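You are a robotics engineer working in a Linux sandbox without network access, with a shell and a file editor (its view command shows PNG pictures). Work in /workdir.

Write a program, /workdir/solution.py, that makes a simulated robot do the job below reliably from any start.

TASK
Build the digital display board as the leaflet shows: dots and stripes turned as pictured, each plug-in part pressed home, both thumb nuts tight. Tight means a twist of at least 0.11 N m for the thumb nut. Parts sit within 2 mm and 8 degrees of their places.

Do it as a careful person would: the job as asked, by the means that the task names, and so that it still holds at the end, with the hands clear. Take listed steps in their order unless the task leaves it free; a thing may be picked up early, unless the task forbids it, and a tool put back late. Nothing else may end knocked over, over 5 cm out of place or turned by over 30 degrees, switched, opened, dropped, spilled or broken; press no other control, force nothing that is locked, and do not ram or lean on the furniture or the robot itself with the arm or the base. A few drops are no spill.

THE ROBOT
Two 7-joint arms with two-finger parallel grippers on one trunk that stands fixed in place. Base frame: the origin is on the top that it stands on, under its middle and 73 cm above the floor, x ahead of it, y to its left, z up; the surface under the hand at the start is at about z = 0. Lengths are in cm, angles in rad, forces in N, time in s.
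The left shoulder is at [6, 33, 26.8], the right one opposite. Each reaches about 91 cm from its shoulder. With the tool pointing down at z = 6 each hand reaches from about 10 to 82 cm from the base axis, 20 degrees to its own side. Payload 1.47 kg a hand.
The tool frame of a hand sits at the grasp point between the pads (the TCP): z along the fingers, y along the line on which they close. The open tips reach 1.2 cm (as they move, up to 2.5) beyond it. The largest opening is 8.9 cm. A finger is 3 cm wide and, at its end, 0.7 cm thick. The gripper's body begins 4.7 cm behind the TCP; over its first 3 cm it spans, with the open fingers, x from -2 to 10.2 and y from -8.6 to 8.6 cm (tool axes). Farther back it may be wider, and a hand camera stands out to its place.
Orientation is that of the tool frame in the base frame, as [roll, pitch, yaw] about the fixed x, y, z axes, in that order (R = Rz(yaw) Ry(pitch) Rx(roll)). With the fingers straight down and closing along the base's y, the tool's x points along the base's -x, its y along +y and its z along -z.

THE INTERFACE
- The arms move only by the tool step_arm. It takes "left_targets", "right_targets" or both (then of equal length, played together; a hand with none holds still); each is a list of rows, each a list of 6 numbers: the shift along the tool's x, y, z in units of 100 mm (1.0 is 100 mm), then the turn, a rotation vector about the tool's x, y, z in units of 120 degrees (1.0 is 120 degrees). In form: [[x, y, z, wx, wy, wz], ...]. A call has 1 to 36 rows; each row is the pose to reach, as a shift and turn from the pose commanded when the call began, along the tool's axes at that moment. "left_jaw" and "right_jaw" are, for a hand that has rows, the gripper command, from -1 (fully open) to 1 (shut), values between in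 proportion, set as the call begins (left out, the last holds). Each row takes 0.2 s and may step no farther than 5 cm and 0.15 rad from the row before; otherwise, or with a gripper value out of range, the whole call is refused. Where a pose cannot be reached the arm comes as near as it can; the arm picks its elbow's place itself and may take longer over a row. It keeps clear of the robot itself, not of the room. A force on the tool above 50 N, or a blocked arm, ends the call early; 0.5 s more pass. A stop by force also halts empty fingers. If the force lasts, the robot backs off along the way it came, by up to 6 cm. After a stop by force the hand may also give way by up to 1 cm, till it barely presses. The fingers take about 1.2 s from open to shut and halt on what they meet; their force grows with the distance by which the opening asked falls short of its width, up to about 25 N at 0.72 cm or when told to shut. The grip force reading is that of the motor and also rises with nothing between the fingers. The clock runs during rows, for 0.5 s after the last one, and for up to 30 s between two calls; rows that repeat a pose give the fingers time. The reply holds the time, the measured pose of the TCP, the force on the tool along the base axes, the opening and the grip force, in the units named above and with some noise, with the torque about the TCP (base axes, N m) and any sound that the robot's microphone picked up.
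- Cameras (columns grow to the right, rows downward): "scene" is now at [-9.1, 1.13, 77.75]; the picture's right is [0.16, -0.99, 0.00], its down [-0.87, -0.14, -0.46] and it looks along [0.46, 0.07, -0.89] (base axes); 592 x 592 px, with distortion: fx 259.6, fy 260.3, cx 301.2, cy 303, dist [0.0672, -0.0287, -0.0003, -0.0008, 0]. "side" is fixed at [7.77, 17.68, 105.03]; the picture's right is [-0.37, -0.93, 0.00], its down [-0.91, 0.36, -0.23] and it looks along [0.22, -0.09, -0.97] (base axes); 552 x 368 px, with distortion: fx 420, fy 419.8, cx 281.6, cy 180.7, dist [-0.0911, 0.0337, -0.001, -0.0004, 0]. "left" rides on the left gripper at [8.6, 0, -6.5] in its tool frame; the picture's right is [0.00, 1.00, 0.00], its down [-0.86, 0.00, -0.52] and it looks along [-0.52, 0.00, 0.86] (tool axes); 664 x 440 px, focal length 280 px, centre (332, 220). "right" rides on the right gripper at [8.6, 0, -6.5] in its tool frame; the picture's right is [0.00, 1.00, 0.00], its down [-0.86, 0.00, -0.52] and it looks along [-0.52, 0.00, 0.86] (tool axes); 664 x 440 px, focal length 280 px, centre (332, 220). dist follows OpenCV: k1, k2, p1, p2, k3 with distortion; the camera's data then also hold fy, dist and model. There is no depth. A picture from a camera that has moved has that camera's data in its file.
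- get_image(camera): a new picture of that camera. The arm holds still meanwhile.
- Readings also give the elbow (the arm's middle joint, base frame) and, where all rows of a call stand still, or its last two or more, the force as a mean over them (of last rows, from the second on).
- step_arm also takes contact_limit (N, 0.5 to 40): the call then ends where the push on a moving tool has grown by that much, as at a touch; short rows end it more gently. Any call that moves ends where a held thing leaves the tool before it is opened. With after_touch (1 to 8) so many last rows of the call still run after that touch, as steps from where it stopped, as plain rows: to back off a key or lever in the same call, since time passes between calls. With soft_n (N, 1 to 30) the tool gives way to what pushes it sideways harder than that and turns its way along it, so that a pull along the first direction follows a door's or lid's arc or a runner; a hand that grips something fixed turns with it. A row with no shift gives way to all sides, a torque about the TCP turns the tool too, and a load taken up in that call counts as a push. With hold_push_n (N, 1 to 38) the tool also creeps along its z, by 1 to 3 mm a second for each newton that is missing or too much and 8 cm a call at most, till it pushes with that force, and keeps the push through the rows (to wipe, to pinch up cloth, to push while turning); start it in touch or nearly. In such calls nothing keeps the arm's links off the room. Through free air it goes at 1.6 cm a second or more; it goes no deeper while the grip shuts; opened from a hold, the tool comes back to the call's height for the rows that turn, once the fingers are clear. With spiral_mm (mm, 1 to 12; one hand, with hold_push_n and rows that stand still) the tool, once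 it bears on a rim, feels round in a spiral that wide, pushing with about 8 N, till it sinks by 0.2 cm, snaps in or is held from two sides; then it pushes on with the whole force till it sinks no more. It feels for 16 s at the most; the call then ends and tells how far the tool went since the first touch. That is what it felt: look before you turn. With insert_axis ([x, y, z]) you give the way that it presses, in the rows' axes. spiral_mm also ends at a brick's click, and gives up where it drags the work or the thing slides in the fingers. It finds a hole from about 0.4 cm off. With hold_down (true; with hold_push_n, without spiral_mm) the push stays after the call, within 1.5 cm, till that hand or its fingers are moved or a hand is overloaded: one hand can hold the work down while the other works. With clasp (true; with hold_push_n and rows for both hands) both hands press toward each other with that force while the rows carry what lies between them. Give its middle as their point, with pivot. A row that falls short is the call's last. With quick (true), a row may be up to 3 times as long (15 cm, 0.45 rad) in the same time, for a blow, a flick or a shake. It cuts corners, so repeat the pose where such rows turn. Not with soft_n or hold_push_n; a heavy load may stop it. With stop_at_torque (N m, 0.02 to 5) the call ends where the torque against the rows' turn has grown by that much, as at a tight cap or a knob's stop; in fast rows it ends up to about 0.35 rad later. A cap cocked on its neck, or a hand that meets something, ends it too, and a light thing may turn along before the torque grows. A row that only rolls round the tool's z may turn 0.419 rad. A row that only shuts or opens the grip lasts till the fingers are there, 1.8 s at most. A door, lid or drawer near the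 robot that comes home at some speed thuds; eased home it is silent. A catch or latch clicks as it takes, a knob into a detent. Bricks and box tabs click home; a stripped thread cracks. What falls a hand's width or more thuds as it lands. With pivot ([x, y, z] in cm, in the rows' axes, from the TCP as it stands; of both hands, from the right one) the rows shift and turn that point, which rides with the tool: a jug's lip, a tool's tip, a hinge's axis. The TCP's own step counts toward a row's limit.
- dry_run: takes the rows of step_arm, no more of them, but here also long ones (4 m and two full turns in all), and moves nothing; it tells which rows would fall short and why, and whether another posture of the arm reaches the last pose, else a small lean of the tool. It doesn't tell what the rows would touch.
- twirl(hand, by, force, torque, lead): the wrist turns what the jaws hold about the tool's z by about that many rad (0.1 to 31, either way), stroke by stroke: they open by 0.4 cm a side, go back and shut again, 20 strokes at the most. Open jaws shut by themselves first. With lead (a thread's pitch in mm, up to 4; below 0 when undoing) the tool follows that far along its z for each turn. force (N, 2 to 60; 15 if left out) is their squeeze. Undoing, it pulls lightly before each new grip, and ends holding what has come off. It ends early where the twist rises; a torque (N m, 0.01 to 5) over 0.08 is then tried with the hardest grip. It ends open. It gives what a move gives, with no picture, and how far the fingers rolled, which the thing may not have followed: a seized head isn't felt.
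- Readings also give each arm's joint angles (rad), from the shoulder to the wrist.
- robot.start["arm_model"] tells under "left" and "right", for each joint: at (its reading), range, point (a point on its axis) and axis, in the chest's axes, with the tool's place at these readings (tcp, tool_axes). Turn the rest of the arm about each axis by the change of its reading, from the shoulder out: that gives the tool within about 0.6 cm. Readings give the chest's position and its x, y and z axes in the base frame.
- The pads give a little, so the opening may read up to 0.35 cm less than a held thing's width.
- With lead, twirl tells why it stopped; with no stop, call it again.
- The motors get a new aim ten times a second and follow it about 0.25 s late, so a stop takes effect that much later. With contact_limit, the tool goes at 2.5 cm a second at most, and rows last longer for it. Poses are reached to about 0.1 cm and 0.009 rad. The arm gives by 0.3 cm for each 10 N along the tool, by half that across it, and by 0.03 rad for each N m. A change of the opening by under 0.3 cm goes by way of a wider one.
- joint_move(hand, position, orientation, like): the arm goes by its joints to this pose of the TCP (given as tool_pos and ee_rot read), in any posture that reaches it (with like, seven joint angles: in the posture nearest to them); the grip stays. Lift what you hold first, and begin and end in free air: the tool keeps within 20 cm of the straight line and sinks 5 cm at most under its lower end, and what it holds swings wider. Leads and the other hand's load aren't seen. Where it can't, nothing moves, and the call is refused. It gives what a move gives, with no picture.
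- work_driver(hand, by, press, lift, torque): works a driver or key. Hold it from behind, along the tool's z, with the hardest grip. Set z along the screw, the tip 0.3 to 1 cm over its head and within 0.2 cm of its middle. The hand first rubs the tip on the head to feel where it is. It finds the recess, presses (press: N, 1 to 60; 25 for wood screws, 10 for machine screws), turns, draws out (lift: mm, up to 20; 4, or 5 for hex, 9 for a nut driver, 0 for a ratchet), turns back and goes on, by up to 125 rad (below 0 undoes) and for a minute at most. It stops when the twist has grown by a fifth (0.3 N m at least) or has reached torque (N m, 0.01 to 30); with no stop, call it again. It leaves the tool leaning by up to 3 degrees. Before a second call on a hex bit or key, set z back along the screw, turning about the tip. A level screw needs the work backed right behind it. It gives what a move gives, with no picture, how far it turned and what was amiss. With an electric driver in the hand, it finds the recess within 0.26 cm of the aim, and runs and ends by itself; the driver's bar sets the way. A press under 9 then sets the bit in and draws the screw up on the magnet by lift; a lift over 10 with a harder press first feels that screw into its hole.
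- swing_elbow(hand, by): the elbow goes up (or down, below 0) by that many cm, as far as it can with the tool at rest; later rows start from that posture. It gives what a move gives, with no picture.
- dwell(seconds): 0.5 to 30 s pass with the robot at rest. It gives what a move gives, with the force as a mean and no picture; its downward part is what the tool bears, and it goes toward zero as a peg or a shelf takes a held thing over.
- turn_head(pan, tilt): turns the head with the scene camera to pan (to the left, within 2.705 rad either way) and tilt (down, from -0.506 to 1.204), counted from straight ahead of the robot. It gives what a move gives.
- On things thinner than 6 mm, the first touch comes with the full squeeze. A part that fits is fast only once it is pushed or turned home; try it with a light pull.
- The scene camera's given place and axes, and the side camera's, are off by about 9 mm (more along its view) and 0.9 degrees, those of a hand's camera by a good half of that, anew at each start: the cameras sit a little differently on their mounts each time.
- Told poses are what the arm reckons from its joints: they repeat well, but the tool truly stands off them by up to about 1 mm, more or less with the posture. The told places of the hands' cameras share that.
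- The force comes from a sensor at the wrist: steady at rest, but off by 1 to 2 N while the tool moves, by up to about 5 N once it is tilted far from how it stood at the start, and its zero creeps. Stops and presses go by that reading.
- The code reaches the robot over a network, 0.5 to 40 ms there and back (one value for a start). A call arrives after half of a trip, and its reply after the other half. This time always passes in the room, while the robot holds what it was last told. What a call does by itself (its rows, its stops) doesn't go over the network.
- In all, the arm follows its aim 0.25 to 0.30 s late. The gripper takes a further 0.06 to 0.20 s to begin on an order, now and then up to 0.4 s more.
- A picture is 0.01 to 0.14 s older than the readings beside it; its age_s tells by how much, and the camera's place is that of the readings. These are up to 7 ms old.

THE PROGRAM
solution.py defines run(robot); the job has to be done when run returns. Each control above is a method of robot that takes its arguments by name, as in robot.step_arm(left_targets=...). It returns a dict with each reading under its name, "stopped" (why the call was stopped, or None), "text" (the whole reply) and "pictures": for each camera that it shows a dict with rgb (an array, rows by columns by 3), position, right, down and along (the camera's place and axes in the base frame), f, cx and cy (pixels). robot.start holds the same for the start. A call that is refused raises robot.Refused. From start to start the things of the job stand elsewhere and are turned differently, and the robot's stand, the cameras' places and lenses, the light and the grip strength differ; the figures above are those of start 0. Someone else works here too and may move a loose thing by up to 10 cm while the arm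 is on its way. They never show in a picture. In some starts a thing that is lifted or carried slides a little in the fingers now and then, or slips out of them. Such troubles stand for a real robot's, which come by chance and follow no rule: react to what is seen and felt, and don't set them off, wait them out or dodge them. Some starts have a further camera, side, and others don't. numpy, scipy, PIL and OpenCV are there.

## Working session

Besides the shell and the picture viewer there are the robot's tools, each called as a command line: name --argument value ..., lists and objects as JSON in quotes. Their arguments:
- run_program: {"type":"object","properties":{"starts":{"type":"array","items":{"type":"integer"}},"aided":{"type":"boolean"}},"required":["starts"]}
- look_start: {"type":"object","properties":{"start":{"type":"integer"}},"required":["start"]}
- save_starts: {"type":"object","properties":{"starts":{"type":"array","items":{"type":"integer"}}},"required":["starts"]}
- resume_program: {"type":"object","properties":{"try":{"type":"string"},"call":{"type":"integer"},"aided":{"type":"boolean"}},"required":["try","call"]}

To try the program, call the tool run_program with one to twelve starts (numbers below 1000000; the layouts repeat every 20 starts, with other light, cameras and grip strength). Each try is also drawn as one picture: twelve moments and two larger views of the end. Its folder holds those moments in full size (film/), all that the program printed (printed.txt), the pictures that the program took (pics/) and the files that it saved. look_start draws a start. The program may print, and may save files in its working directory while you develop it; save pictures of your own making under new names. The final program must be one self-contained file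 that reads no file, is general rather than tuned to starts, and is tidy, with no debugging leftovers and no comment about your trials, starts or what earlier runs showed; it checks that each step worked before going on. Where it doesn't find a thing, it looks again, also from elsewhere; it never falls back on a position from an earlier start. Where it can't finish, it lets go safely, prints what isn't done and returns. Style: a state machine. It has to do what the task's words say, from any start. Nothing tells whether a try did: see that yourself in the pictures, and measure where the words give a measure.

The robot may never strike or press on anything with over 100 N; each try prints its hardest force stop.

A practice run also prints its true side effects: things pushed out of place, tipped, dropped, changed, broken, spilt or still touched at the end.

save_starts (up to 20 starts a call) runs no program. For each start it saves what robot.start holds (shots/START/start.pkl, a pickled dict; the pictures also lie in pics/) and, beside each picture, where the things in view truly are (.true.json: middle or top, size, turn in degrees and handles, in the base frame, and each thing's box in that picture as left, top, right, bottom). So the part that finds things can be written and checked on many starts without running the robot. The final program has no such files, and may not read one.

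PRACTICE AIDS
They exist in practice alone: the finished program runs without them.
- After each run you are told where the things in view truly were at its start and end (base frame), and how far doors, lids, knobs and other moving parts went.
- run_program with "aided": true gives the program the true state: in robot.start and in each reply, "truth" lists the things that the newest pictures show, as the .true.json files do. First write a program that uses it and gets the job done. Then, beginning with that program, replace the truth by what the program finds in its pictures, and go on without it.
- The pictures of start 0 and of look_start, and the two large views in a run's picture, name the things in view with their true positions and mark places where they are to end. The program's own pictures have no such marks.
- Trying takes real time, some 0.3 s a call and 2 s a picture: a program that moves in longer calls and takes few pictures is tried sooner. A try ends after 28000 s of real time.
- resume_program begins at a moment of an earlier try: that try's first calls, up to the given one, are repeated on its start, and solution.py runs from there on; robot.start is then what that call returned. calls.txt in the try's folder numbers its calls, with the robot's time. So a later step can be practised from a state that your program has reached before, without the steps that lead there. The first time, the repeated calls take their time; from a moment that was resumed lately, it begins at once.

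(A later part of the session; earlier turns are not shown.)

View /workdir/v/m.png

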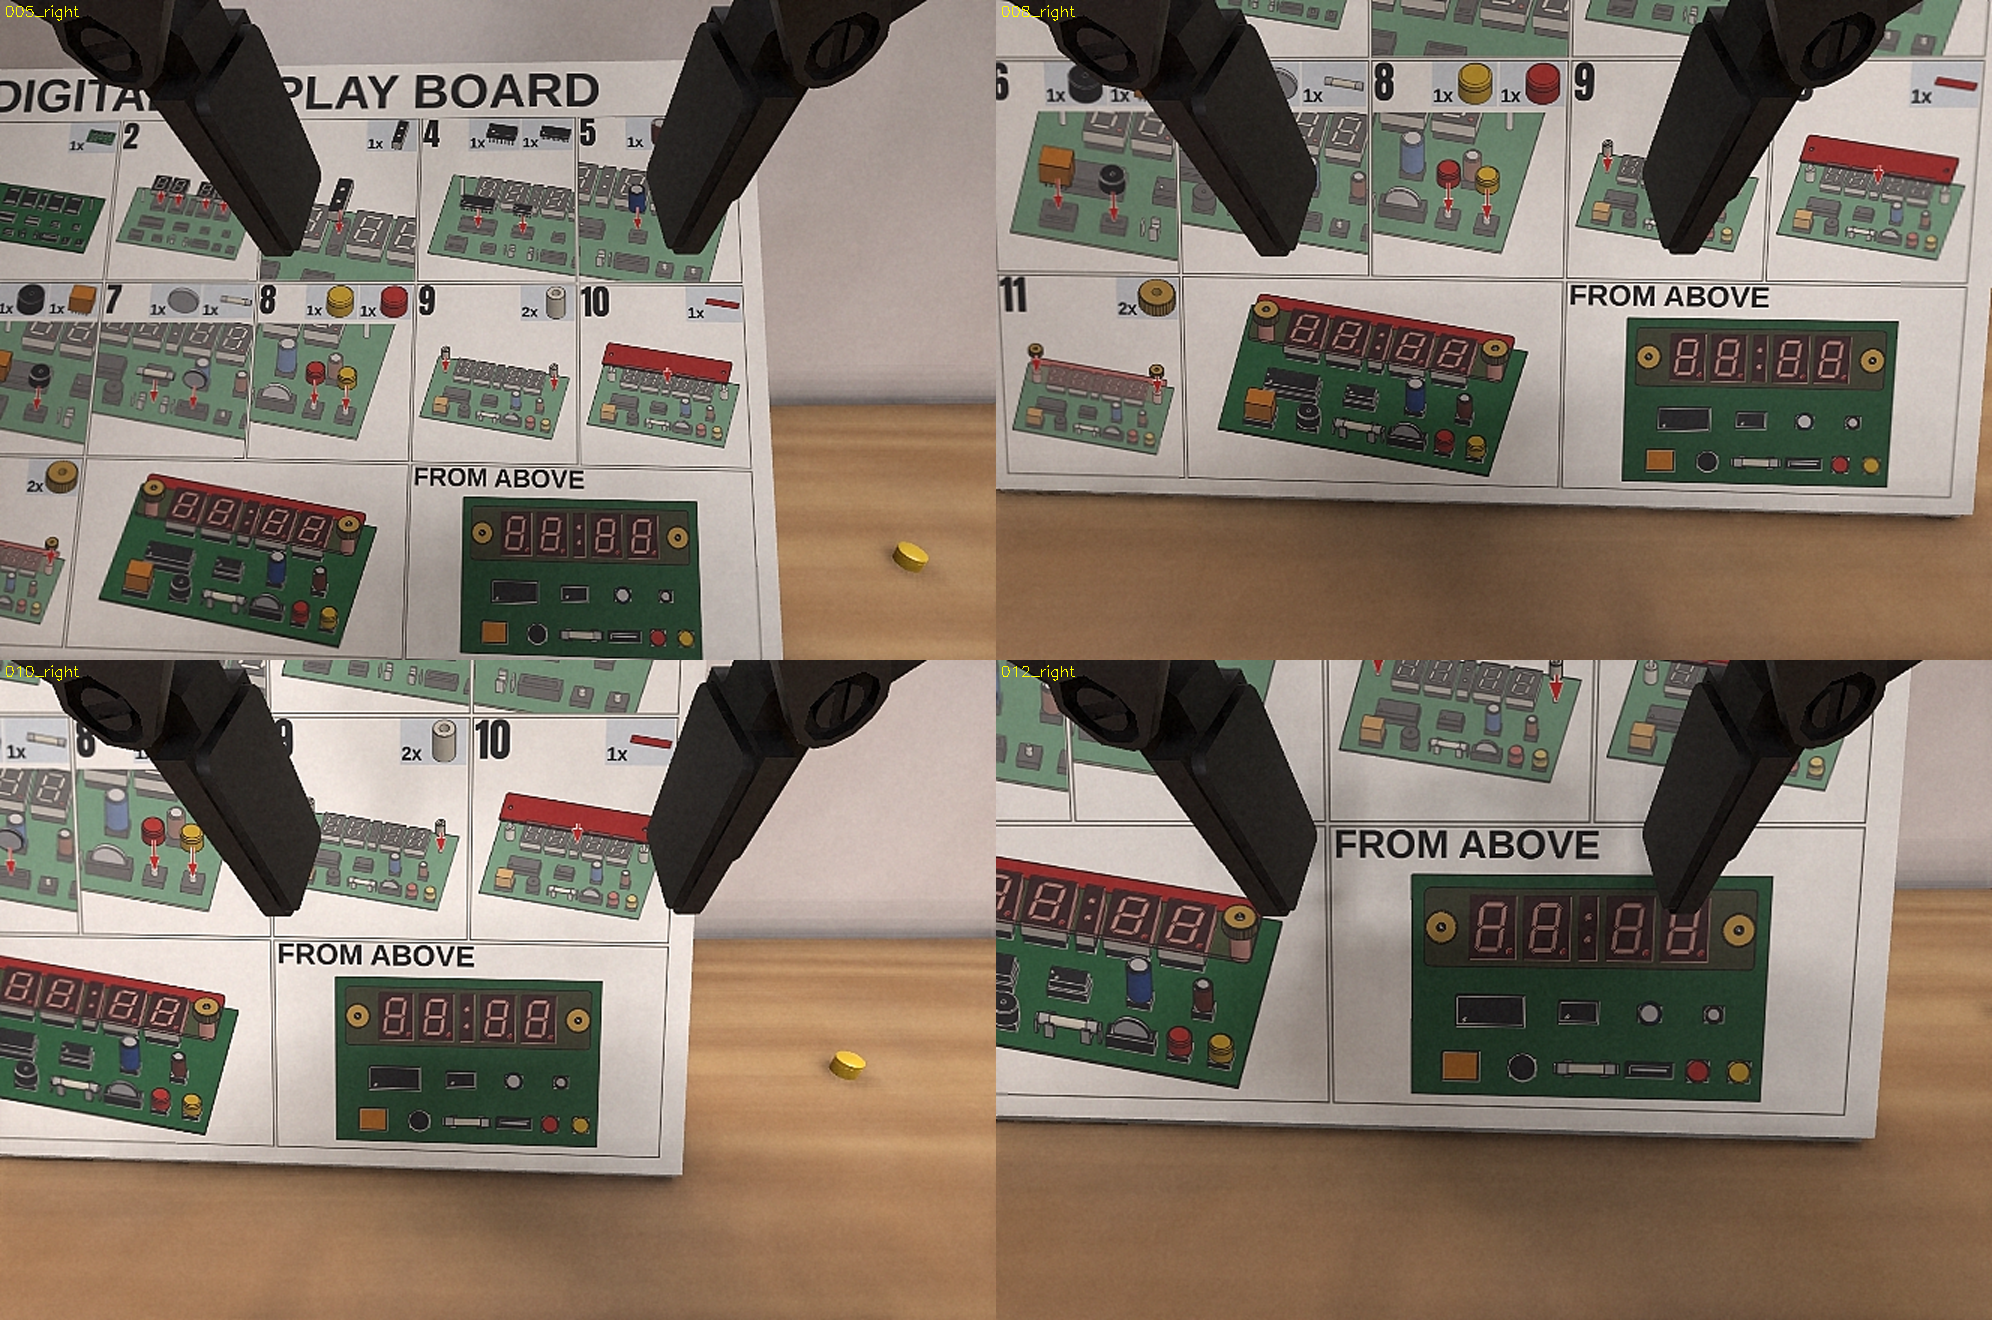

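View /workdir/v/m2.png

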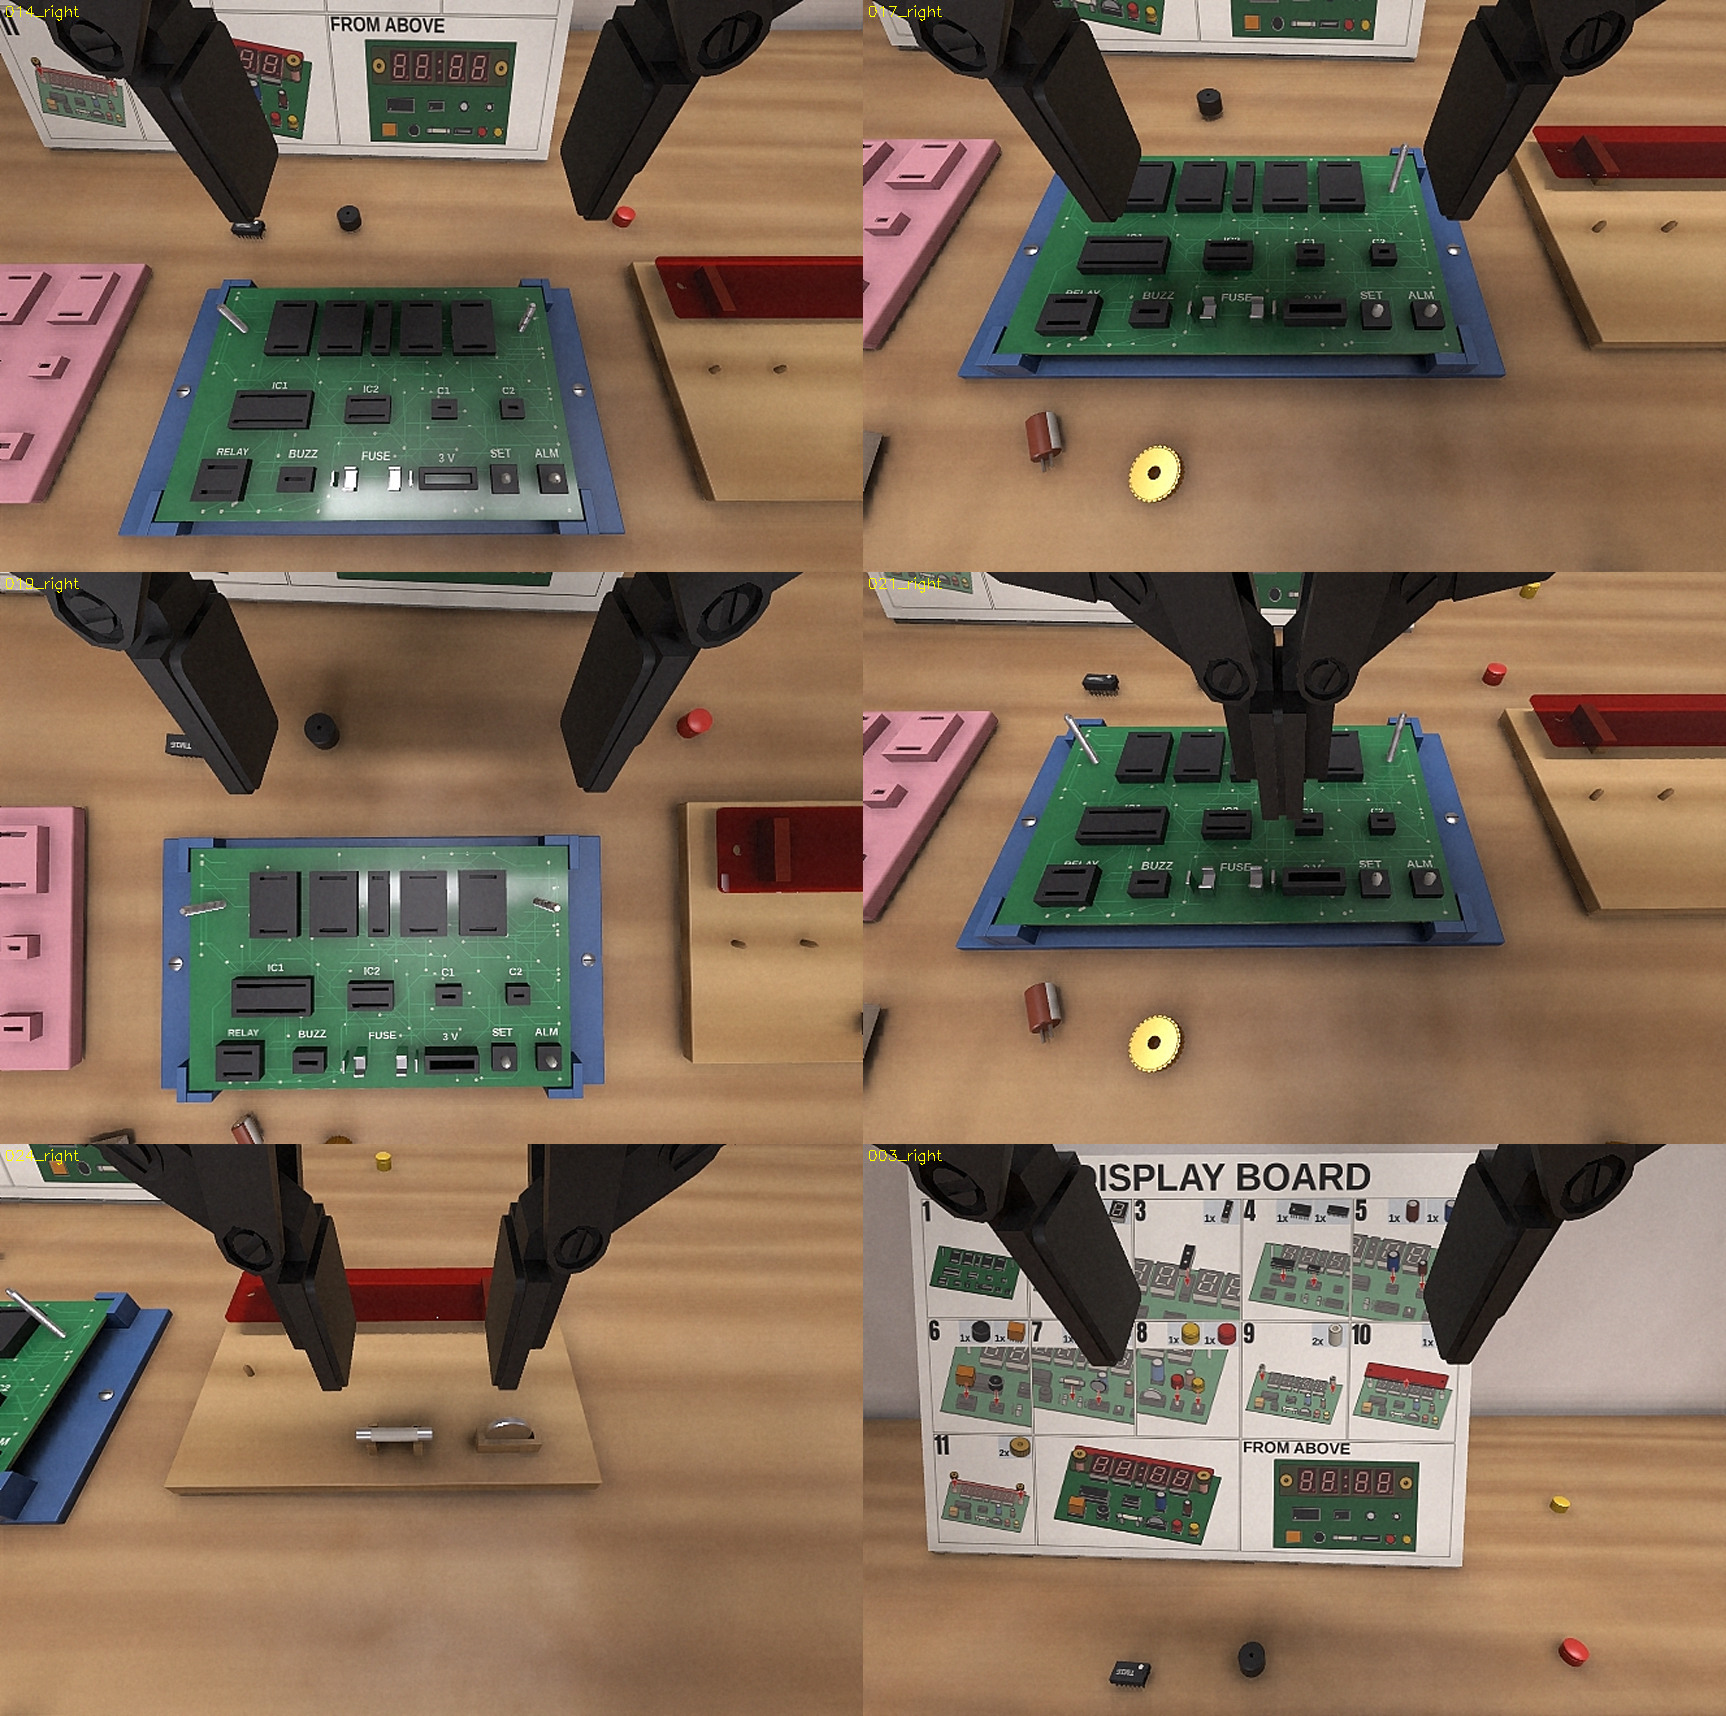

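```bash
cd /workdir; P=runs/002_start0/pics; python3 - <<'E'
import cv2,numpy as np
P='runs/002_start0/pics/'
a=cv2.imread(P+'012_right.png')[::-1,::-1][130:300,0:530]
b=cv2.imread(P+'010_right.png')[::-1,::-1][60:200,0:170]
c=cv2.imread(P+'008_right.png')[::-1,::-1][190:330,140:360]
a=cv2.resize(a,None,fx=3.3,fy=3.3,interpolation=cv2.INTER_LANCZOS4)
bc=cv2.resize(np.hstack([b,c]),(a.shape[1],int(140*a.shape[1]/390)),interpolation=cv2.INTER_LANCZOS4)
cv2.imwrite('v/m.png',np.clip(np.vstack([a,bc])*1.3,0,255).astype(np.uint8))
E
```

```text
(no output)
```

View /workdir/v/m.png

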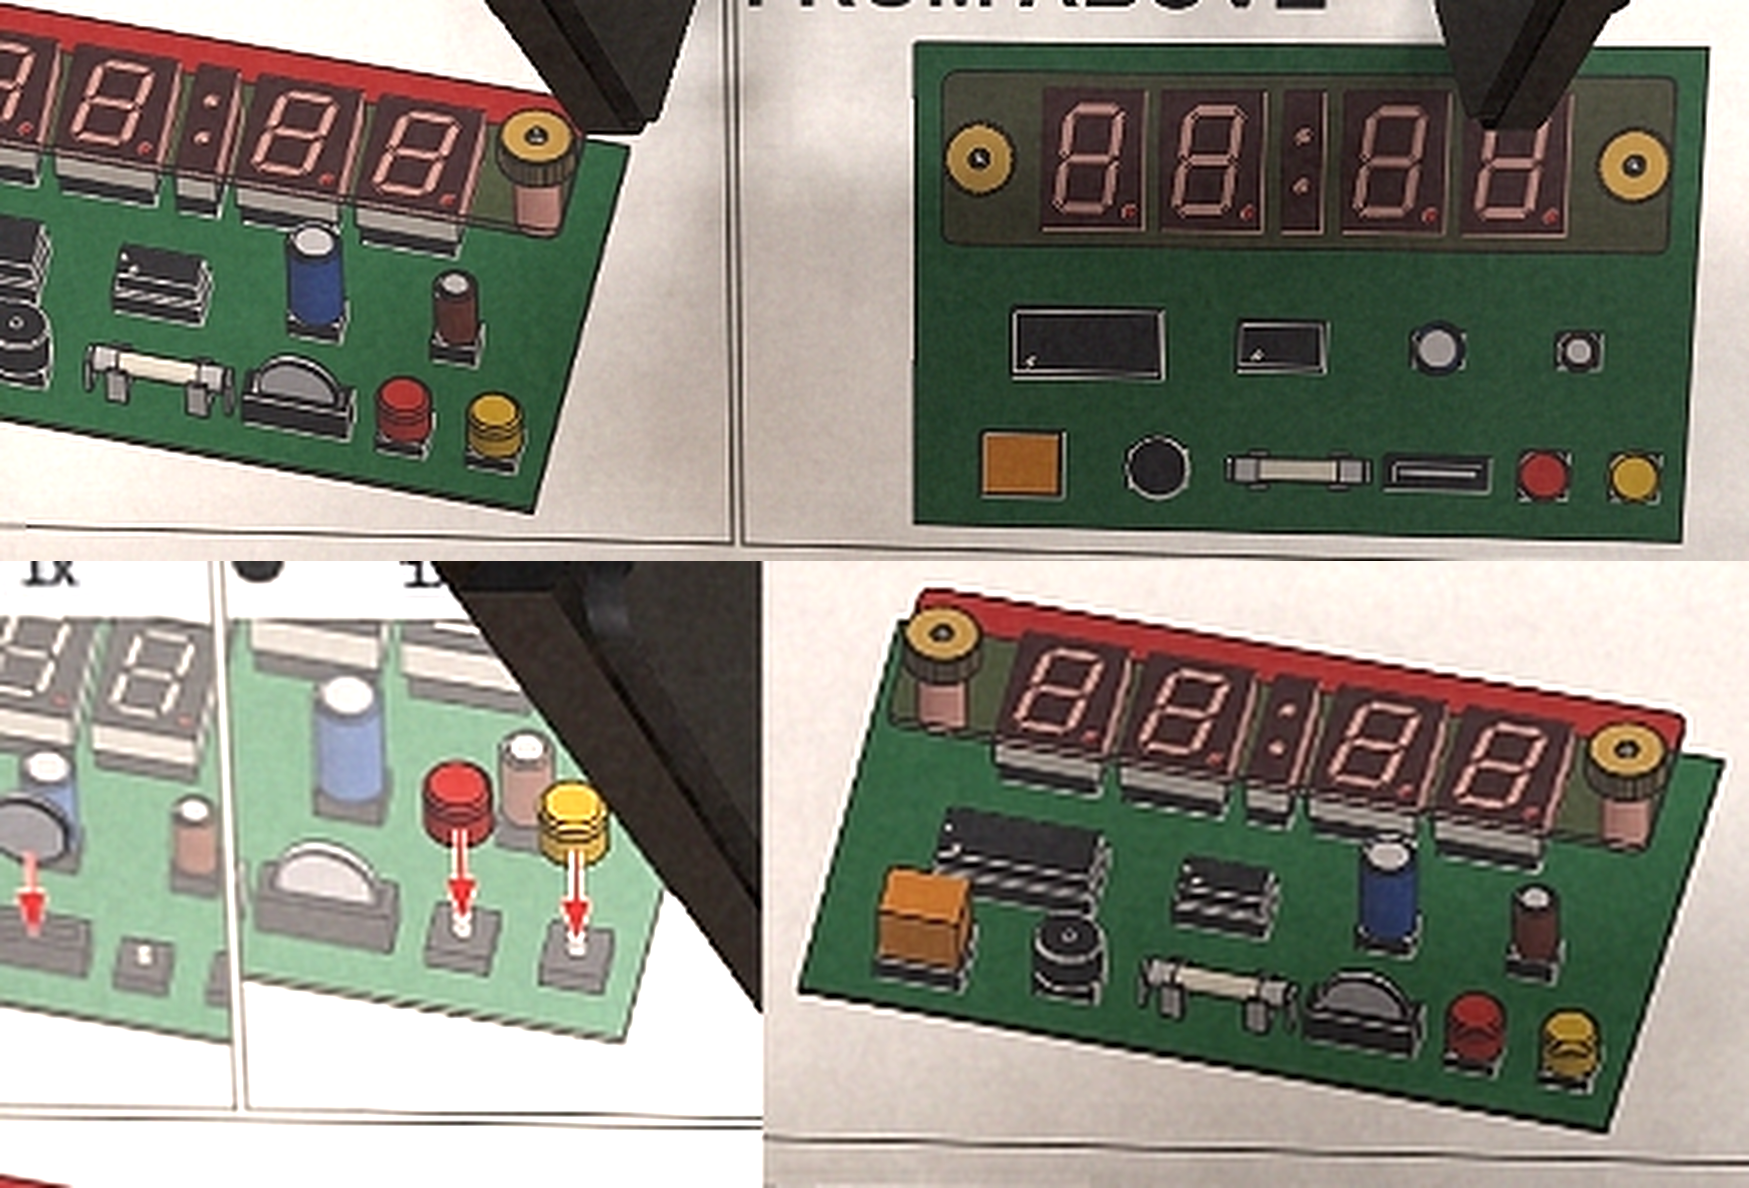

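```bash
cd /workdir; cat > ortho.py <<'E'
import pickle,cv2,numpy as np,sys
def proj(p,P):
    d=P-np.array(p['position']); z=d@np.array(p['along']); x=d@np.array(p['right'])/z; y=d@np.array(p['down'])/z
    ok=z>1
    if 'dist' in p:
        k1,k2,p1,p2,k3=p['dist']; r2=x*x+y*y; ok&=r2<2.2; s=1+k1*r2+k2*r2**2+k3*r2**3
        x,y=x*s+2*p1*x*y+p2*(r2+2*x*x),y*s+p1*(r2+2*y*y)+2*p2*x*y
    return np.where(ok,p['f']*x+p['cx'],-9),np.where(ok,p.get('fy',p['f'])*y+p['cy'],-9)
def ortho(p,x0=-20,x1=90,y0=-80,y1=90,k=3,z=0):
    X,Y=np.meshgrid(np.arange(x1,x0,-1/k),np.arange(y1,y0,-1/k),indexing='ij')
    u,v=proj(p,np.dstack([X,Y,X*0+z]))
    im=cv2.remap(p['rgb'][:,:,::-1].copy(),u.astype('f4'),v.astype('f4'),cv2.INTER_LINEAR)
    return im
if __name__=='__main__':
    ims=[]
    for s in [0,1,2,3,5,7,10,12,14,16,17,19]:
        d=pickle.load(open(f'shots/{s}/start.pkl','rb'))
        a=ortho(d['pictures']['side']);b=ortho(d['pictures']['left'])
        im=np.where(b.sum(2,keepdims=True)>150,b,a)
        for y in range(-80,90,20): cv2.line(im,((90-y)*3,0),((90-y)*3,330),(0,255,255),1); cv2.putText(im,str(y),((90-y)*3,325),0,0.4,(0,255,255),1)
        for x in range(0,90,20): cv2.line(im,(0,(90-x)*3),(510,(90-x)*3),(0,255,255),1); cv2.putText(im,str(x),(0,(90-x)*3),0,0.4,(0,255,255),1)
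        cv2.putText(im,str(s),(5,20),0,0.7,(0,0,255),2)
        ims.append(im)
    cv2.imwrite('v/m.png',np.vstack([np.hstack(ims[i*3:i*3+3]) for i in range(4)]))
E
python3 ortho.py
```

```text
(no output)
```

View /workdir/v/m.png

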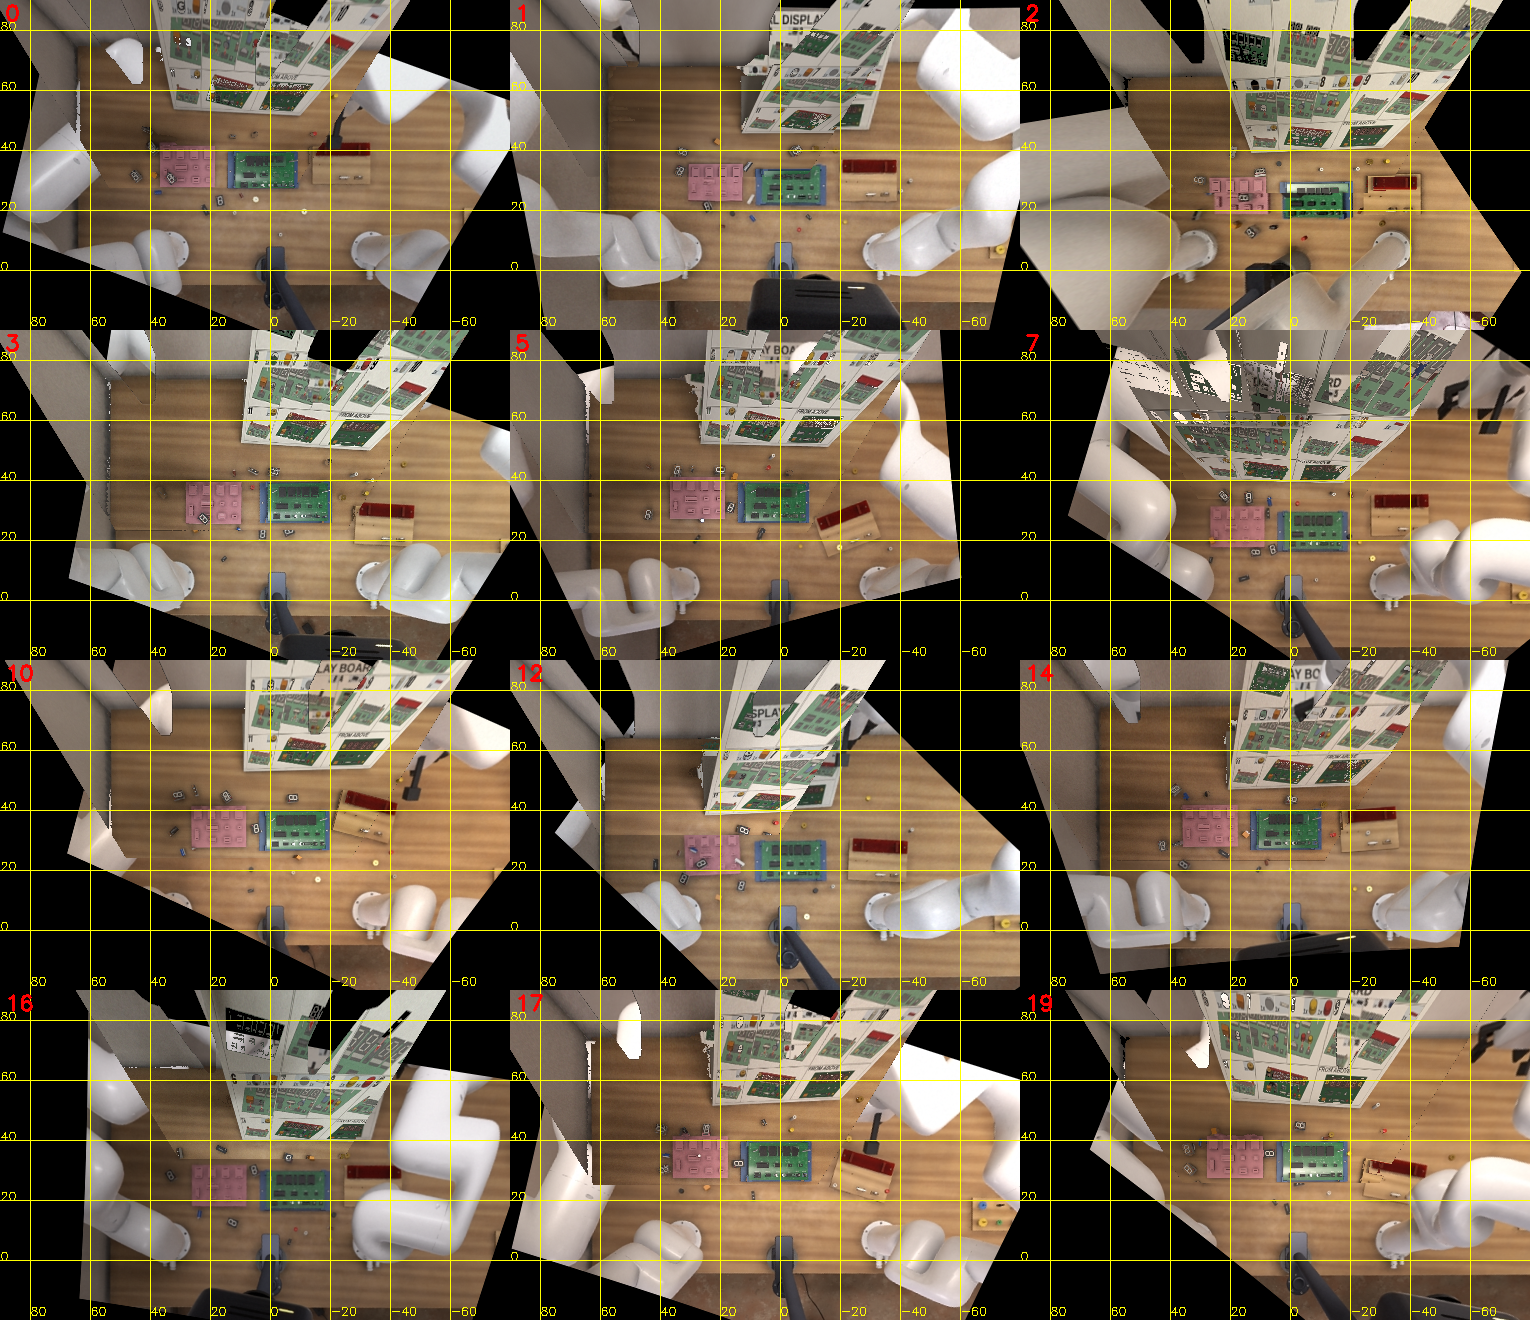

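```bash
cd /workdir; python3 - <<'E'
import pickle,cv2,numpy as np
from ortho import *
ims=[]
for s in [0,2,9]:
    d=pickle.load(open(f'shots/{s}/start.pkl','rb'))
    im=ortho(d['pictures']['scene'],-80,20,20,100,4,-73)
    im=np.clip(im*1.6,0,255).astype('u1')
    for y in range(30,100,10): cv2.line(im,((100-y)*4,0),((100-y)*4,400),(0,255,255),1); cv2.putText(im,str(y),((100-y)*4,395),0,0.4,(0,255,255),1)
    ims.append(im)
a=np.hstack(ims)
b=np.hstack([cv2.resize(pickle.load(open(f'shots/{s}/start.pkl','rb'))['pictures']['scene']['rgb'][:,:,::-1],(480,480)) for s in (12,16)])
cv2.imwrite('v/m.png',np.vstack([a,b]))
E
```

```text
(no output)
```

View /workdir/v/m.png

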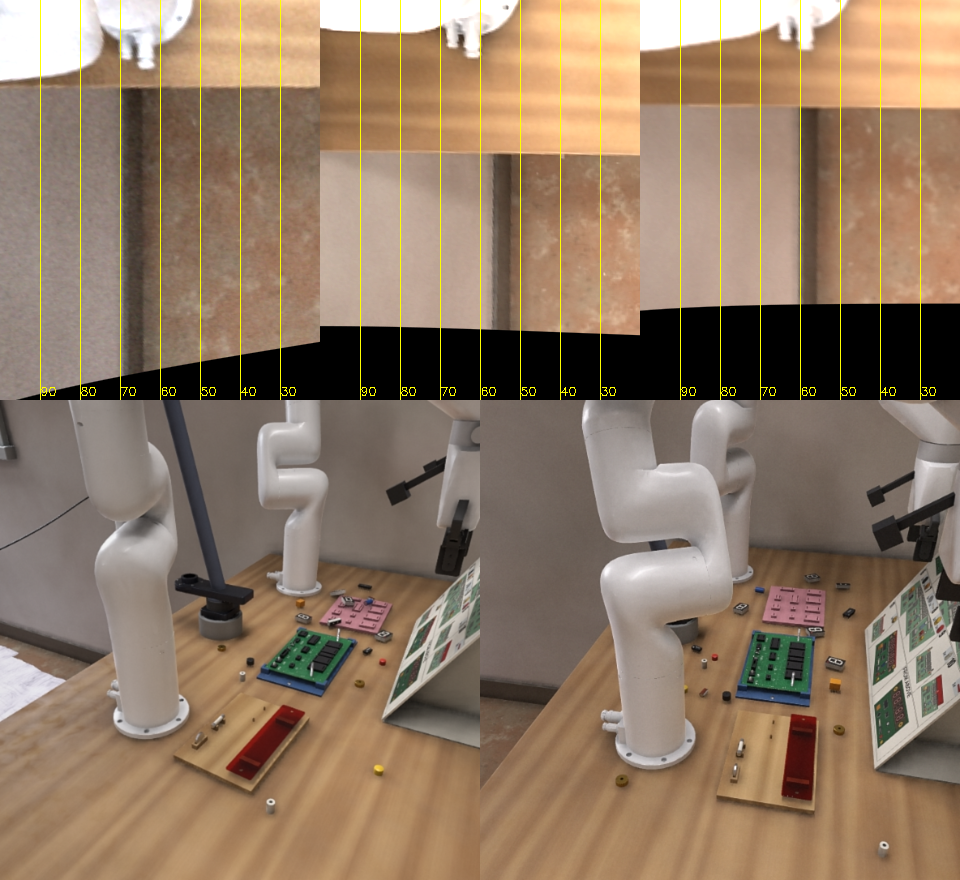

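```bash
mkdir -p /workdir/src /workdir/exp; cd /workdir; cat > src/a_geom.py <<'E'
import time
from dataclasses import dataclass, field

import cv2
import numpy as np
from scipy import ndimage, optimize
from scipy.spatial.transform import Rotation

# ----------------------------------------------------------------------------
# Geometry. Lengths are in cm, poses are 4 x 4 matrices in the base frame.
# ----------------------------------------------------------------------------

X, Y, Z = np.eye(3)


def unit(v):
    v = np.asarray(v, float)
    return v / np.maximum(np.linalg.norm(v, axis=-1, keepdims=True), 1e-12)


def rot(axis, degrees):
    return Rotation.from_rotvec(np.radians(degrees) * unit(axis)).as_matrix()


def pose(p=(0, 0, 0), R=None):
    T = np.eye(4)
    T[:3, 3] = p
    if R is not None:
        T[:3, :3] = R
    return T


def inv(T):
    return pose(-T[:3, :3].T @ T[:3, 3], T[:3, :3].T)


def apply(T, points):
    return np.asarray(points, float) @ T[:3, :3].T + T[:3, 3]


def shifted(T, by):
    return pose(T[:3, 3] + by, T[:3, :3])


def twist(v):
    """The pose of a shift v[:3] and a rotation vector v[3:]."""
    return pose(v[:3], cv2.Rodrigues(np.array(v[3:6], float))[0])


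def rotvec(R):
    return Rotation.from_matrix(R).as_rotvec()


def angle_between(a, b):
    return float(np.degrees(np.arccos(np.clip(unit(a) @ unit(b), -1, 1))))


def heading(v):
    return float(np.degrees(np.arctan2(v[1], v[0])))


def wrap(degrees, period=360):
    return (degrees + period / 2) % period - period / 2


def downward(side, lean=0.0):
    """Tool axes with the camera toward the heading `side`, raised by `lean` degrees."""
    return rot(Z, side) @ rot(Y, -lean) @ np.diag([1.0, -1.0, -1.0])
E
cat > exp/kin0.py <<'E'
import pickle,numpy as np,sys
sys.path.insert(0,'/workdir/src')
from a_geom import *
for s in (0,2,19):
  d=pickle.load(open(f'/workdir/shots/{s}/start.pkl','rb'))
  for h in ('left','right'):
    m=d['arm_model'][h]
    P=np.array(m['point']);A=unit(m['axis']);q=np.array(m['at'])
    T=np.eye(4);out=[]
    for i in range(7):
        out.append((apply(T,P[i]).round(2),(T[:3,:3]@A[i]).round(3)))
        R=Rotation.from_rotvec(-q[i]*A[i]).as_matrix()
        T=T@pose(P[i]-R@P[i],R)
    print(s,h,q.round(2))
    if s==0:
        for o in out: print('  ',*o)
    print(apply(T,m['tcp']).round(2),(T[:3,:3]@np.array(m['tool_axes']).T).round(3).tolist())
M=[]
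for s in range(20):
  d=pickle.load(open(f'/workdir/shots/{s}/start.pkl','rb'))
  for h in ('left','right'):
    p=d['pictures'][h]
    T=pose(d[h+'_tool_pos'],Rotation.from_euler('xyz',d[h+'_ee_rot']).as_matrix())
    C=pose(p['position'],np.array([p['right'],p['down'],p['along']]).T)
    M.append(inv(T)@C)
print(np.mean(M,0).round(4),np.std(M,0).round(4))
E
python3 exp/kin0.py
```

```text
0 left [ 1.31 -0.64 -0.82  2.31 -0.47  1.34 -2.42]
   [ 6. 33.  0.] [ 0.  0. -1.]
   [ 6. 33.  0.] [0. 1. 0.]
   [ 6.   33.   29.31] [ 0.  0. -1.]
   [11.25 33.   29.3 ] [0. 1. 0.]
   [ 3.51 33.   63.54] [-0. -0. -1.]
   [ 3.51 33.   63.54] [0. 1. 0.]
   [-4.09 32.99 73.24] [-0.  0. -1.]
[-4.09 32.98 88.22] [[-1.0, -0.0, 0.0], [0.0, -1.0, -0.0], [0.0, -0.0, 1.0]]
0 right [ 0.69 -0.21 -0.01  2.05 -0.    1.3  -2.46]
   [  6. -33.   0.] [0. 0. 1.]
   [  6. -33.   0.] [0. 1. 0.]
   [  6.  -33.   29.3] [-0.  0.  1.]
   [ 11.26 -33.    29.31] [-0.  1.  0.]
   [  3.51 -33.    63.55] [-0. -0.  1.]
   [  3.51 -33.    63.55] [0. 1. 0.]
   [ -4.08 -33.    73.26] [ 0. -0.  1.]
[ -4.08 -33.    88.23] [[-1.0, -0.0, 0.0], [0.0, -1.0, -0.0], [0.0, -0.0, 1.0]]
2 left [ 0.57 -0.12  0.15  1.96  0.02  1.31 -2.43]
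[-4.1  33.01 88.24] [[-1.0, -0.0, 0.0], [0.0, -1.0, 0.0], [0.0, 0.0, 1.0]]
2 right [-0.96 -0.17  0.7   2.01  0.12  1.26  2.84]
[ -4.08 -32.99  88.23] [[-1.0, -0.0, 0.0], [0.0, -1.0, -0.0], [0.0, -0.0, 1.0]]
19 left [ 0.67 -0.12  0.06  2.    0.01  1.25 -2.42]
[-4.1  33.01 88.23] [[-1.0, -0.0, -0.0], [0.0, -1.0, 0.0], [-0.0, 0.0, 1.0]]
19 right [-1.18 -0.38  0.78  2.06  0.27  1.36  2.65]
[ -4.08 -33.01  88.23] [[-1.0, 0.0, 0.0], [-0.0, -1.0, -0.0], [0.0, -0.0, 1.0]]
[[ 3.0000e-04 -8.5580e-01 -5.1730e-01  8.6424e+00]
 [ 1.0000e+00  4.0000e-04 -1.0000e-04  3.9000e-03]
 [ 3.0000e-04 -5.1730e-01  8.5580e-01 -6.4255e+00]
 [ 0.0000e+00  0.0000e+00  0.0000e+00  1.0000e+00]] [[0.001  0.0006 0.001  0.1082]
 [0.     0.0009 0.0011 0.0697]
 [0.001  0.001  0.0006 0.0991]
 [0.     0.     0.     0.    ]]
```

```bash
cd /workdir; cat > src/b_kin.py <<'E'

# ----------------------------------------------------------------------------
# Arm kinematics
# ----------------------------------------------------------------------------


class Chain:
    """One arm's joints, from the model that the robot tells."""

    def __init__(self, model, chest):
        self.at = np.array(model["at"])
        self.low, self.high = np.array(model["range"]).T
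        self.points = np.array(model["point"]) + chest
        self.axes = unit(model["axis"])
        self.tool = pose(np.array(model["tcp"]) + chest, Rotation.from_matrix(np.array(model["tool_axes"]).T).as_matrix())
        self.shoulder = self.points[0]
        self.sense = np.sign(self.axes[0, 2])
        self.balls = self._balls()

    def _balls(self):
        """Spheres round the links: (joint that carries it, centre at the model's readings, radius)."""
        upright = self.frames(np.zeros((1, 7)))[0]
        outline = [(1, 0, 0, 6, 6), (1, 0, 9, 4, 6), (2, 0, 18, 0, 6), (2, 5.2, 29.3, 3, 6), (3, 5.2, 29.3, 6.5, 5),
                   (3, -2.5, 31, 5, 5), (3, -2.5, 39, 2, 5), (4, -2.5, 47, 0, 5), (4, -2.5, 55, 3, 5),
                   (4, -2.5, 63.5, 4, 5), (5, -10, 63.5, 0, 5), (5, -10, 70, 0, 4.5)]
        return [(j, apply(inv(upright[j]), self.shoulder + [x, s * y, z]), r)
                for j, x, z, y, r in outline for s in ((1, -1) if y else (1,))]

    def frames(self, q):
        """For postures q (n x 7), how each link has moved from the model's readings."""
        out = np.empty((len(q), 7, 4, 4))
        T = np.eye(4)
        for j in range(7):
            K = np.cross(np.eye(3), self.axes[j])
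            a = (q[:, j] - self.at[j])[:, None, None]
            step = np.tile(np.eye(4), (len(q), 1, 1))
            step[:, :3, :3] += np.sin(a) * K + (1 - np.cos(a)) * (K @ K)
            step[:, :3, 3] = self.points[j] - step[:, :3, :3] @ self.points[j]
            out[:, j] = T = T @ step
        return out

    def tool_at(self, q):
        return self.frames(np.atleast_2d(q))[:, 6] @ self.tool

    def spheres(self, q):
        """Centres (n x k x 3) and radii (k) of the spheres round the links."""
        F = self.frames(np.atleast_2d(q))
        centres = np.stack([F[:, j, :3, :3] @ c + F[:, j, :3, 3] for j, c, _ in self.balls], 1)
        return centres, np.array([r for _, _, r in self.balls])

    def solve(self, targets, q, rounds=25):
        """Postures near q (n x 7) that reach the targets (n x 4 x 4), and which of them do."""
        q = np.array(q, float)
        for _ in range(rounds):
            F = self.frames(q)
            T = F[:, 6] @ self.tool
            error = np.hstack([(targets[:, :3, 3] - T[:, :3, 3]) / 30,
                               rotvec(targets[:, :3, :3] @ T[:, :3, :3].transpose(0, 2, 1))])
            size = np.linalg.norm(error, axis=1)
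            if size.max() < 3e-4:
                break
            axes = np.einsum("njab,jb->nja", F[:, :, :3, :3], self.axes)
            points = np.einsum("njab,jb->nja", F[:, :, :3, :3], self.points) + F[:, :, :3, 3]
            J = np.concatenate([np.cross(axes, T[:, None, :3, 3] - points) / 30, axes], 2)
            gain = np.linalg.solve(J.transpose(0, 2, 1) @ J + 1e-3 * np.eye(6), error[..., None])
            step = (J @ gain)[..., 0]
            q += step / np.maximum(1, np.abs(step).max(1, keepdims=True) / 0.5)
            q[:, :6] = np.clip(q[:, :6], self.low[:6], self.high[:6])
        q[:, 6] = wrap(q[:, 6], 2 * np.pi)
        return q, (size < 2e-3) & (self.slack(q) >= 0)

    def slack(self, q):
        """How far the postures are from the nearest joint limit."""
        return np.minimum(q - self.low, self.high - q).min(-1)

    def postures(self, target):
        """Postures that reach the target with the elbow swung to different sides."""
        flange = apply(target, [0, 0, -15]) - self.shoulder
        toward = np.arctan2(flange[1], flange[0])
        bend = np.interp(np.hypot(*flange[:2]), [20, 70], [-0.5, 0.8])
        seeds = [[self.sense * (toward - swing), bend, self.sense * swing, 2.6 - bend, 0, 0.6, 0]
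                 for swing in (0, 0.4, -0.4, 0.8, -0.8, 1.3, -1.3)]
        seeds += [[self.sense * toward, bend, 0, 2.6 - bend, roll, 0.3, 0] for roll in (1.2, -1.2, 2.4, -2.4)]
        seeds = np.array(seeds)
        spin = (self.tool_at(seeds)[:, :3, :3].transpose(0, 2, 1) @ target[:3, :3])
        seeds[:, 6] = self.sense * np.arctan2(spin[:, 1, 0] - spin[:, 0, 1], spin[:, 0, 0] + spin[:, 1, 1])
        q, good = self.solve(np.tile(target, (len(seeds), 1, 1)), seeds)
        return q[good]
E
cat > exp/kin1.py <<'E'
import pickle,numpy as np,sys,time
exec(open('/workdir/src/a_geom.py').read()+open('/workdir/src/b_kin.py').read())
d=pickle.load(open(f'/workdir/shots/0/start.pkl','rb'))
L=Chain(d['arm_model']['left'],np.array(d['chest position']))
R=Chain(d['arm_model']['right'],np.array(d['chest position']))
q=np.array([0.953,-1.143,-0.614,2.52,-0.557,1.669,-2.534])
print(L.tool_at(q).round(2)); c,r=L.spheres(q); print((c[0,:,1]+r).round(1))
np.set_printoptions(precision=2,suppress=True)
for C,T in [(L,pose([30,35,28],downward(180))),(L,pose([30,-5,5],downward(90))),(L,pose([30,-5,5],downward(-90))),(L,pose([22,33,2.5],downward(180))),(L,pose([15,15,2.5],downward(0))),(R,pose([8,-43,2.5],downward(-90,-25)))]:
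    t=time.time(); Q=C.postures(T); print(T[:3,3],time.time()-t)
    if len(Q):
        c,r=C.spheres(Q); print(np.c_[Q,(c[:,:,1]+r).max(1)])
for s in range(20):
    d=pickle.load(open(f'/workdir/shots/{s}/start.pkl','rb'))
    c,r=L.spheres(np.array(d['left_joint angles'])); print(s,(c[0,:,1]+r).max().round(1),end='; ')
E
python3 exp/kin1.py
```

```text
[[[-1.    0.   -0.   30.06]
  [ 0.    1.    0.   34.98]
  [ 0.    0.   -1.   27.98]
  [ 0.    0.    0.    1.  ]]]
[42.5 35.5 48.  43.4 52.4 63.  59.  64.4 55.7 66.1 59.4 59.6 56.9 53.7
 51.6 46.7 47.6 41.  39.9 39.5]
[30. 35. 28.] 0.0032091140747070312
[[ 0.19 -0.87 -0.19  2.57 -0.15  1.44 -3.05 49.05]
 [-0.36 -0.87  0.19  2.57  0.15  1.44  2.89 44.63]
 [ 0.39 -0.91 -0.32  2.56 -0.25  1.47 -2.93 53.33]
 [-0.55 -0.91  0.32  2.56  0.25  1.47  2.76 44.11]
 [ 0.53 -0.95 -0.41  2.55 -0.33  1.5  -2.83 56.72]
 [-0.7  -0.95  0.41  2.55  0.33  1.5   2.67 43.61]
 [-0.57 -0.91  0.33  2.56  0.26  1.47  2.75 44.05]
 [ 0.41 -0.91 -0.33  2.56 -0.26  1.47 -2.91 53.74]
 [ 1.32 -0.65 -0.87  2.23  2.65 -1.39  0.65 58.6 ]
 [-1.48 -0.65  0.87  2.23 -2.65 -1.39 -0.82 48.24]]
[30. -5.  5.] 0.0036516189575195312
[[ 1.01  0.24 -0.    2.32  0.    0.58  2.58 42.21]
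 [ 1.37  0.26 -0.36  2.32  0.16  0.59  2.46 40.19]
 [ 0.64  0.26  0.36  2.32 -0.16  0.59  2.69 43.81]
 [ 1.71  0.31 -0.69  2.31  0.34  0.62  2.33 39.82]
 [ 0.31  0.31  0.69  2.31 -0.34  0.62  2.83 44.73]
 [ 1.88  0.37 -0.86  2.3   0.47  0.65  2.24 40.81]
 [ 0.14  0.37  0.86  2.3  -0.47  0.65  2.92 44.95]
 [ 1.26  0.25 -0.25  2.32  0.11  0.59  2.5  40.85]
 [ 0.75  0.25  0.25  2.32 -0.11  0.59  2.66 43.38]
 [ 0.35  0.92  1.05  1.74  2.22 -1.06  0.16 44.65]
 [ 1.67  0.92 -1.05  1.74 -2.23 -1.06 -1.29 39.58]]
[30. -5.  5.] 0.0037374496459960938
[[ 1.01  0.24 -0.    2.32  0.    0.58 -0.56 42.21]
 [ 1.37  0.26 -0.36  2.32  0.16  0.59 -0.68 40.19]
 [ 0.64  0.26  0.36  2.32 -0.16  0.59 -0.45 43.81]
 [ 1.71  0.31 -0.69  2.31  0.35  0.62 -0.81 39.82]
 [ 0.31  0.31  0.69  2.31 -0.34  0.62 -0.31 44.73]
 [ 1.88  0.37 -0.86  2.3   0.47  0.65 -0.91 40.81]
 [ 0.14  0.37  0.86  2.3  -0.47  0.65 -0.22 44.95]
 [ 1.26  0.25 -0.25  2.32  0.11  0.59 -0.64 40.85]
 [ 0.75  0.25  0.25  2.32 -0.11  0.59 -0.48 43.38]
 [ 0.35  0.92  1.05  1.74  2.22 -1.06 -2.98 44.65]
 [ 1.67  0.92 -1.05  1.74 -2.23 -1.06  1.85 39.58]]
[22.  33.   2.5] 0.01141047477722168
[[ 1.3  -0.15 -1.14  2.84  2.78 -0.39  0.5  47.74]
 [-1.3  -0.15  1.14  2.84 -2.78 -0.39 -0.5  45.11]]
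[15.  15.   2.5] 0.00937795639038086
[[ 1.49 -0.51 -0.67  3.16 -0.68  0.5   1.51 52.8 ]
 [ 0.72 -0.51  0.66  3.16  0.68  0.5   0.7  44.92]]
[  8.  -43.    2.5] 0.009409427642822266
[[ -1.43  -0.47  -0.04   3.15   0.03   0.89   0.08 -18.25]
 [ -1.65  -0.48   0.27   3.14   0.22   0.91  -0.05 -17.69]
 [ -1.21  -0.49  -0.35   3.15  -0.16   0.9    0.21 -18.73]
 [ -1.83  -0.51   0.52   3.14   0.38   0.94  -0.15 -17.13]
 [ -1.04  -0.52  -0.6    3.14  -0.33   0.93   0.32 -19.01]
 [ -2.01  -0.57   0.78   3.12   0.55   0.99  -0.27 -16.43]
 [ -0.88  -0.59  -0.84   3.13  -0.5    0.97   0.44 -18.97]
 [ -1.84  -0.51   0.54   3.14   0.39   0.94  -0.16 -17.1 ]
 [ -1.02  -0.53  -0.64   3.14  -0.35   0.93   0.34 -19.01]
 [  0.67  -0.54  -1.97   2.71   2.59  -0.74  -2.32 -22.27]]
0 58.1; 1 54.9; 2 44.1; 3 50.3; 4 45.0; 5 65.4; 6 54.9; 7 44.6; 8 46.8; 9 46.2; 10 46.5; 11 63.9; 12 53.8; 13 44.1; 14 64.0; 15 52.5; 16 44.4; 17 50.7; 18 46.4; 19 43.7; 
```

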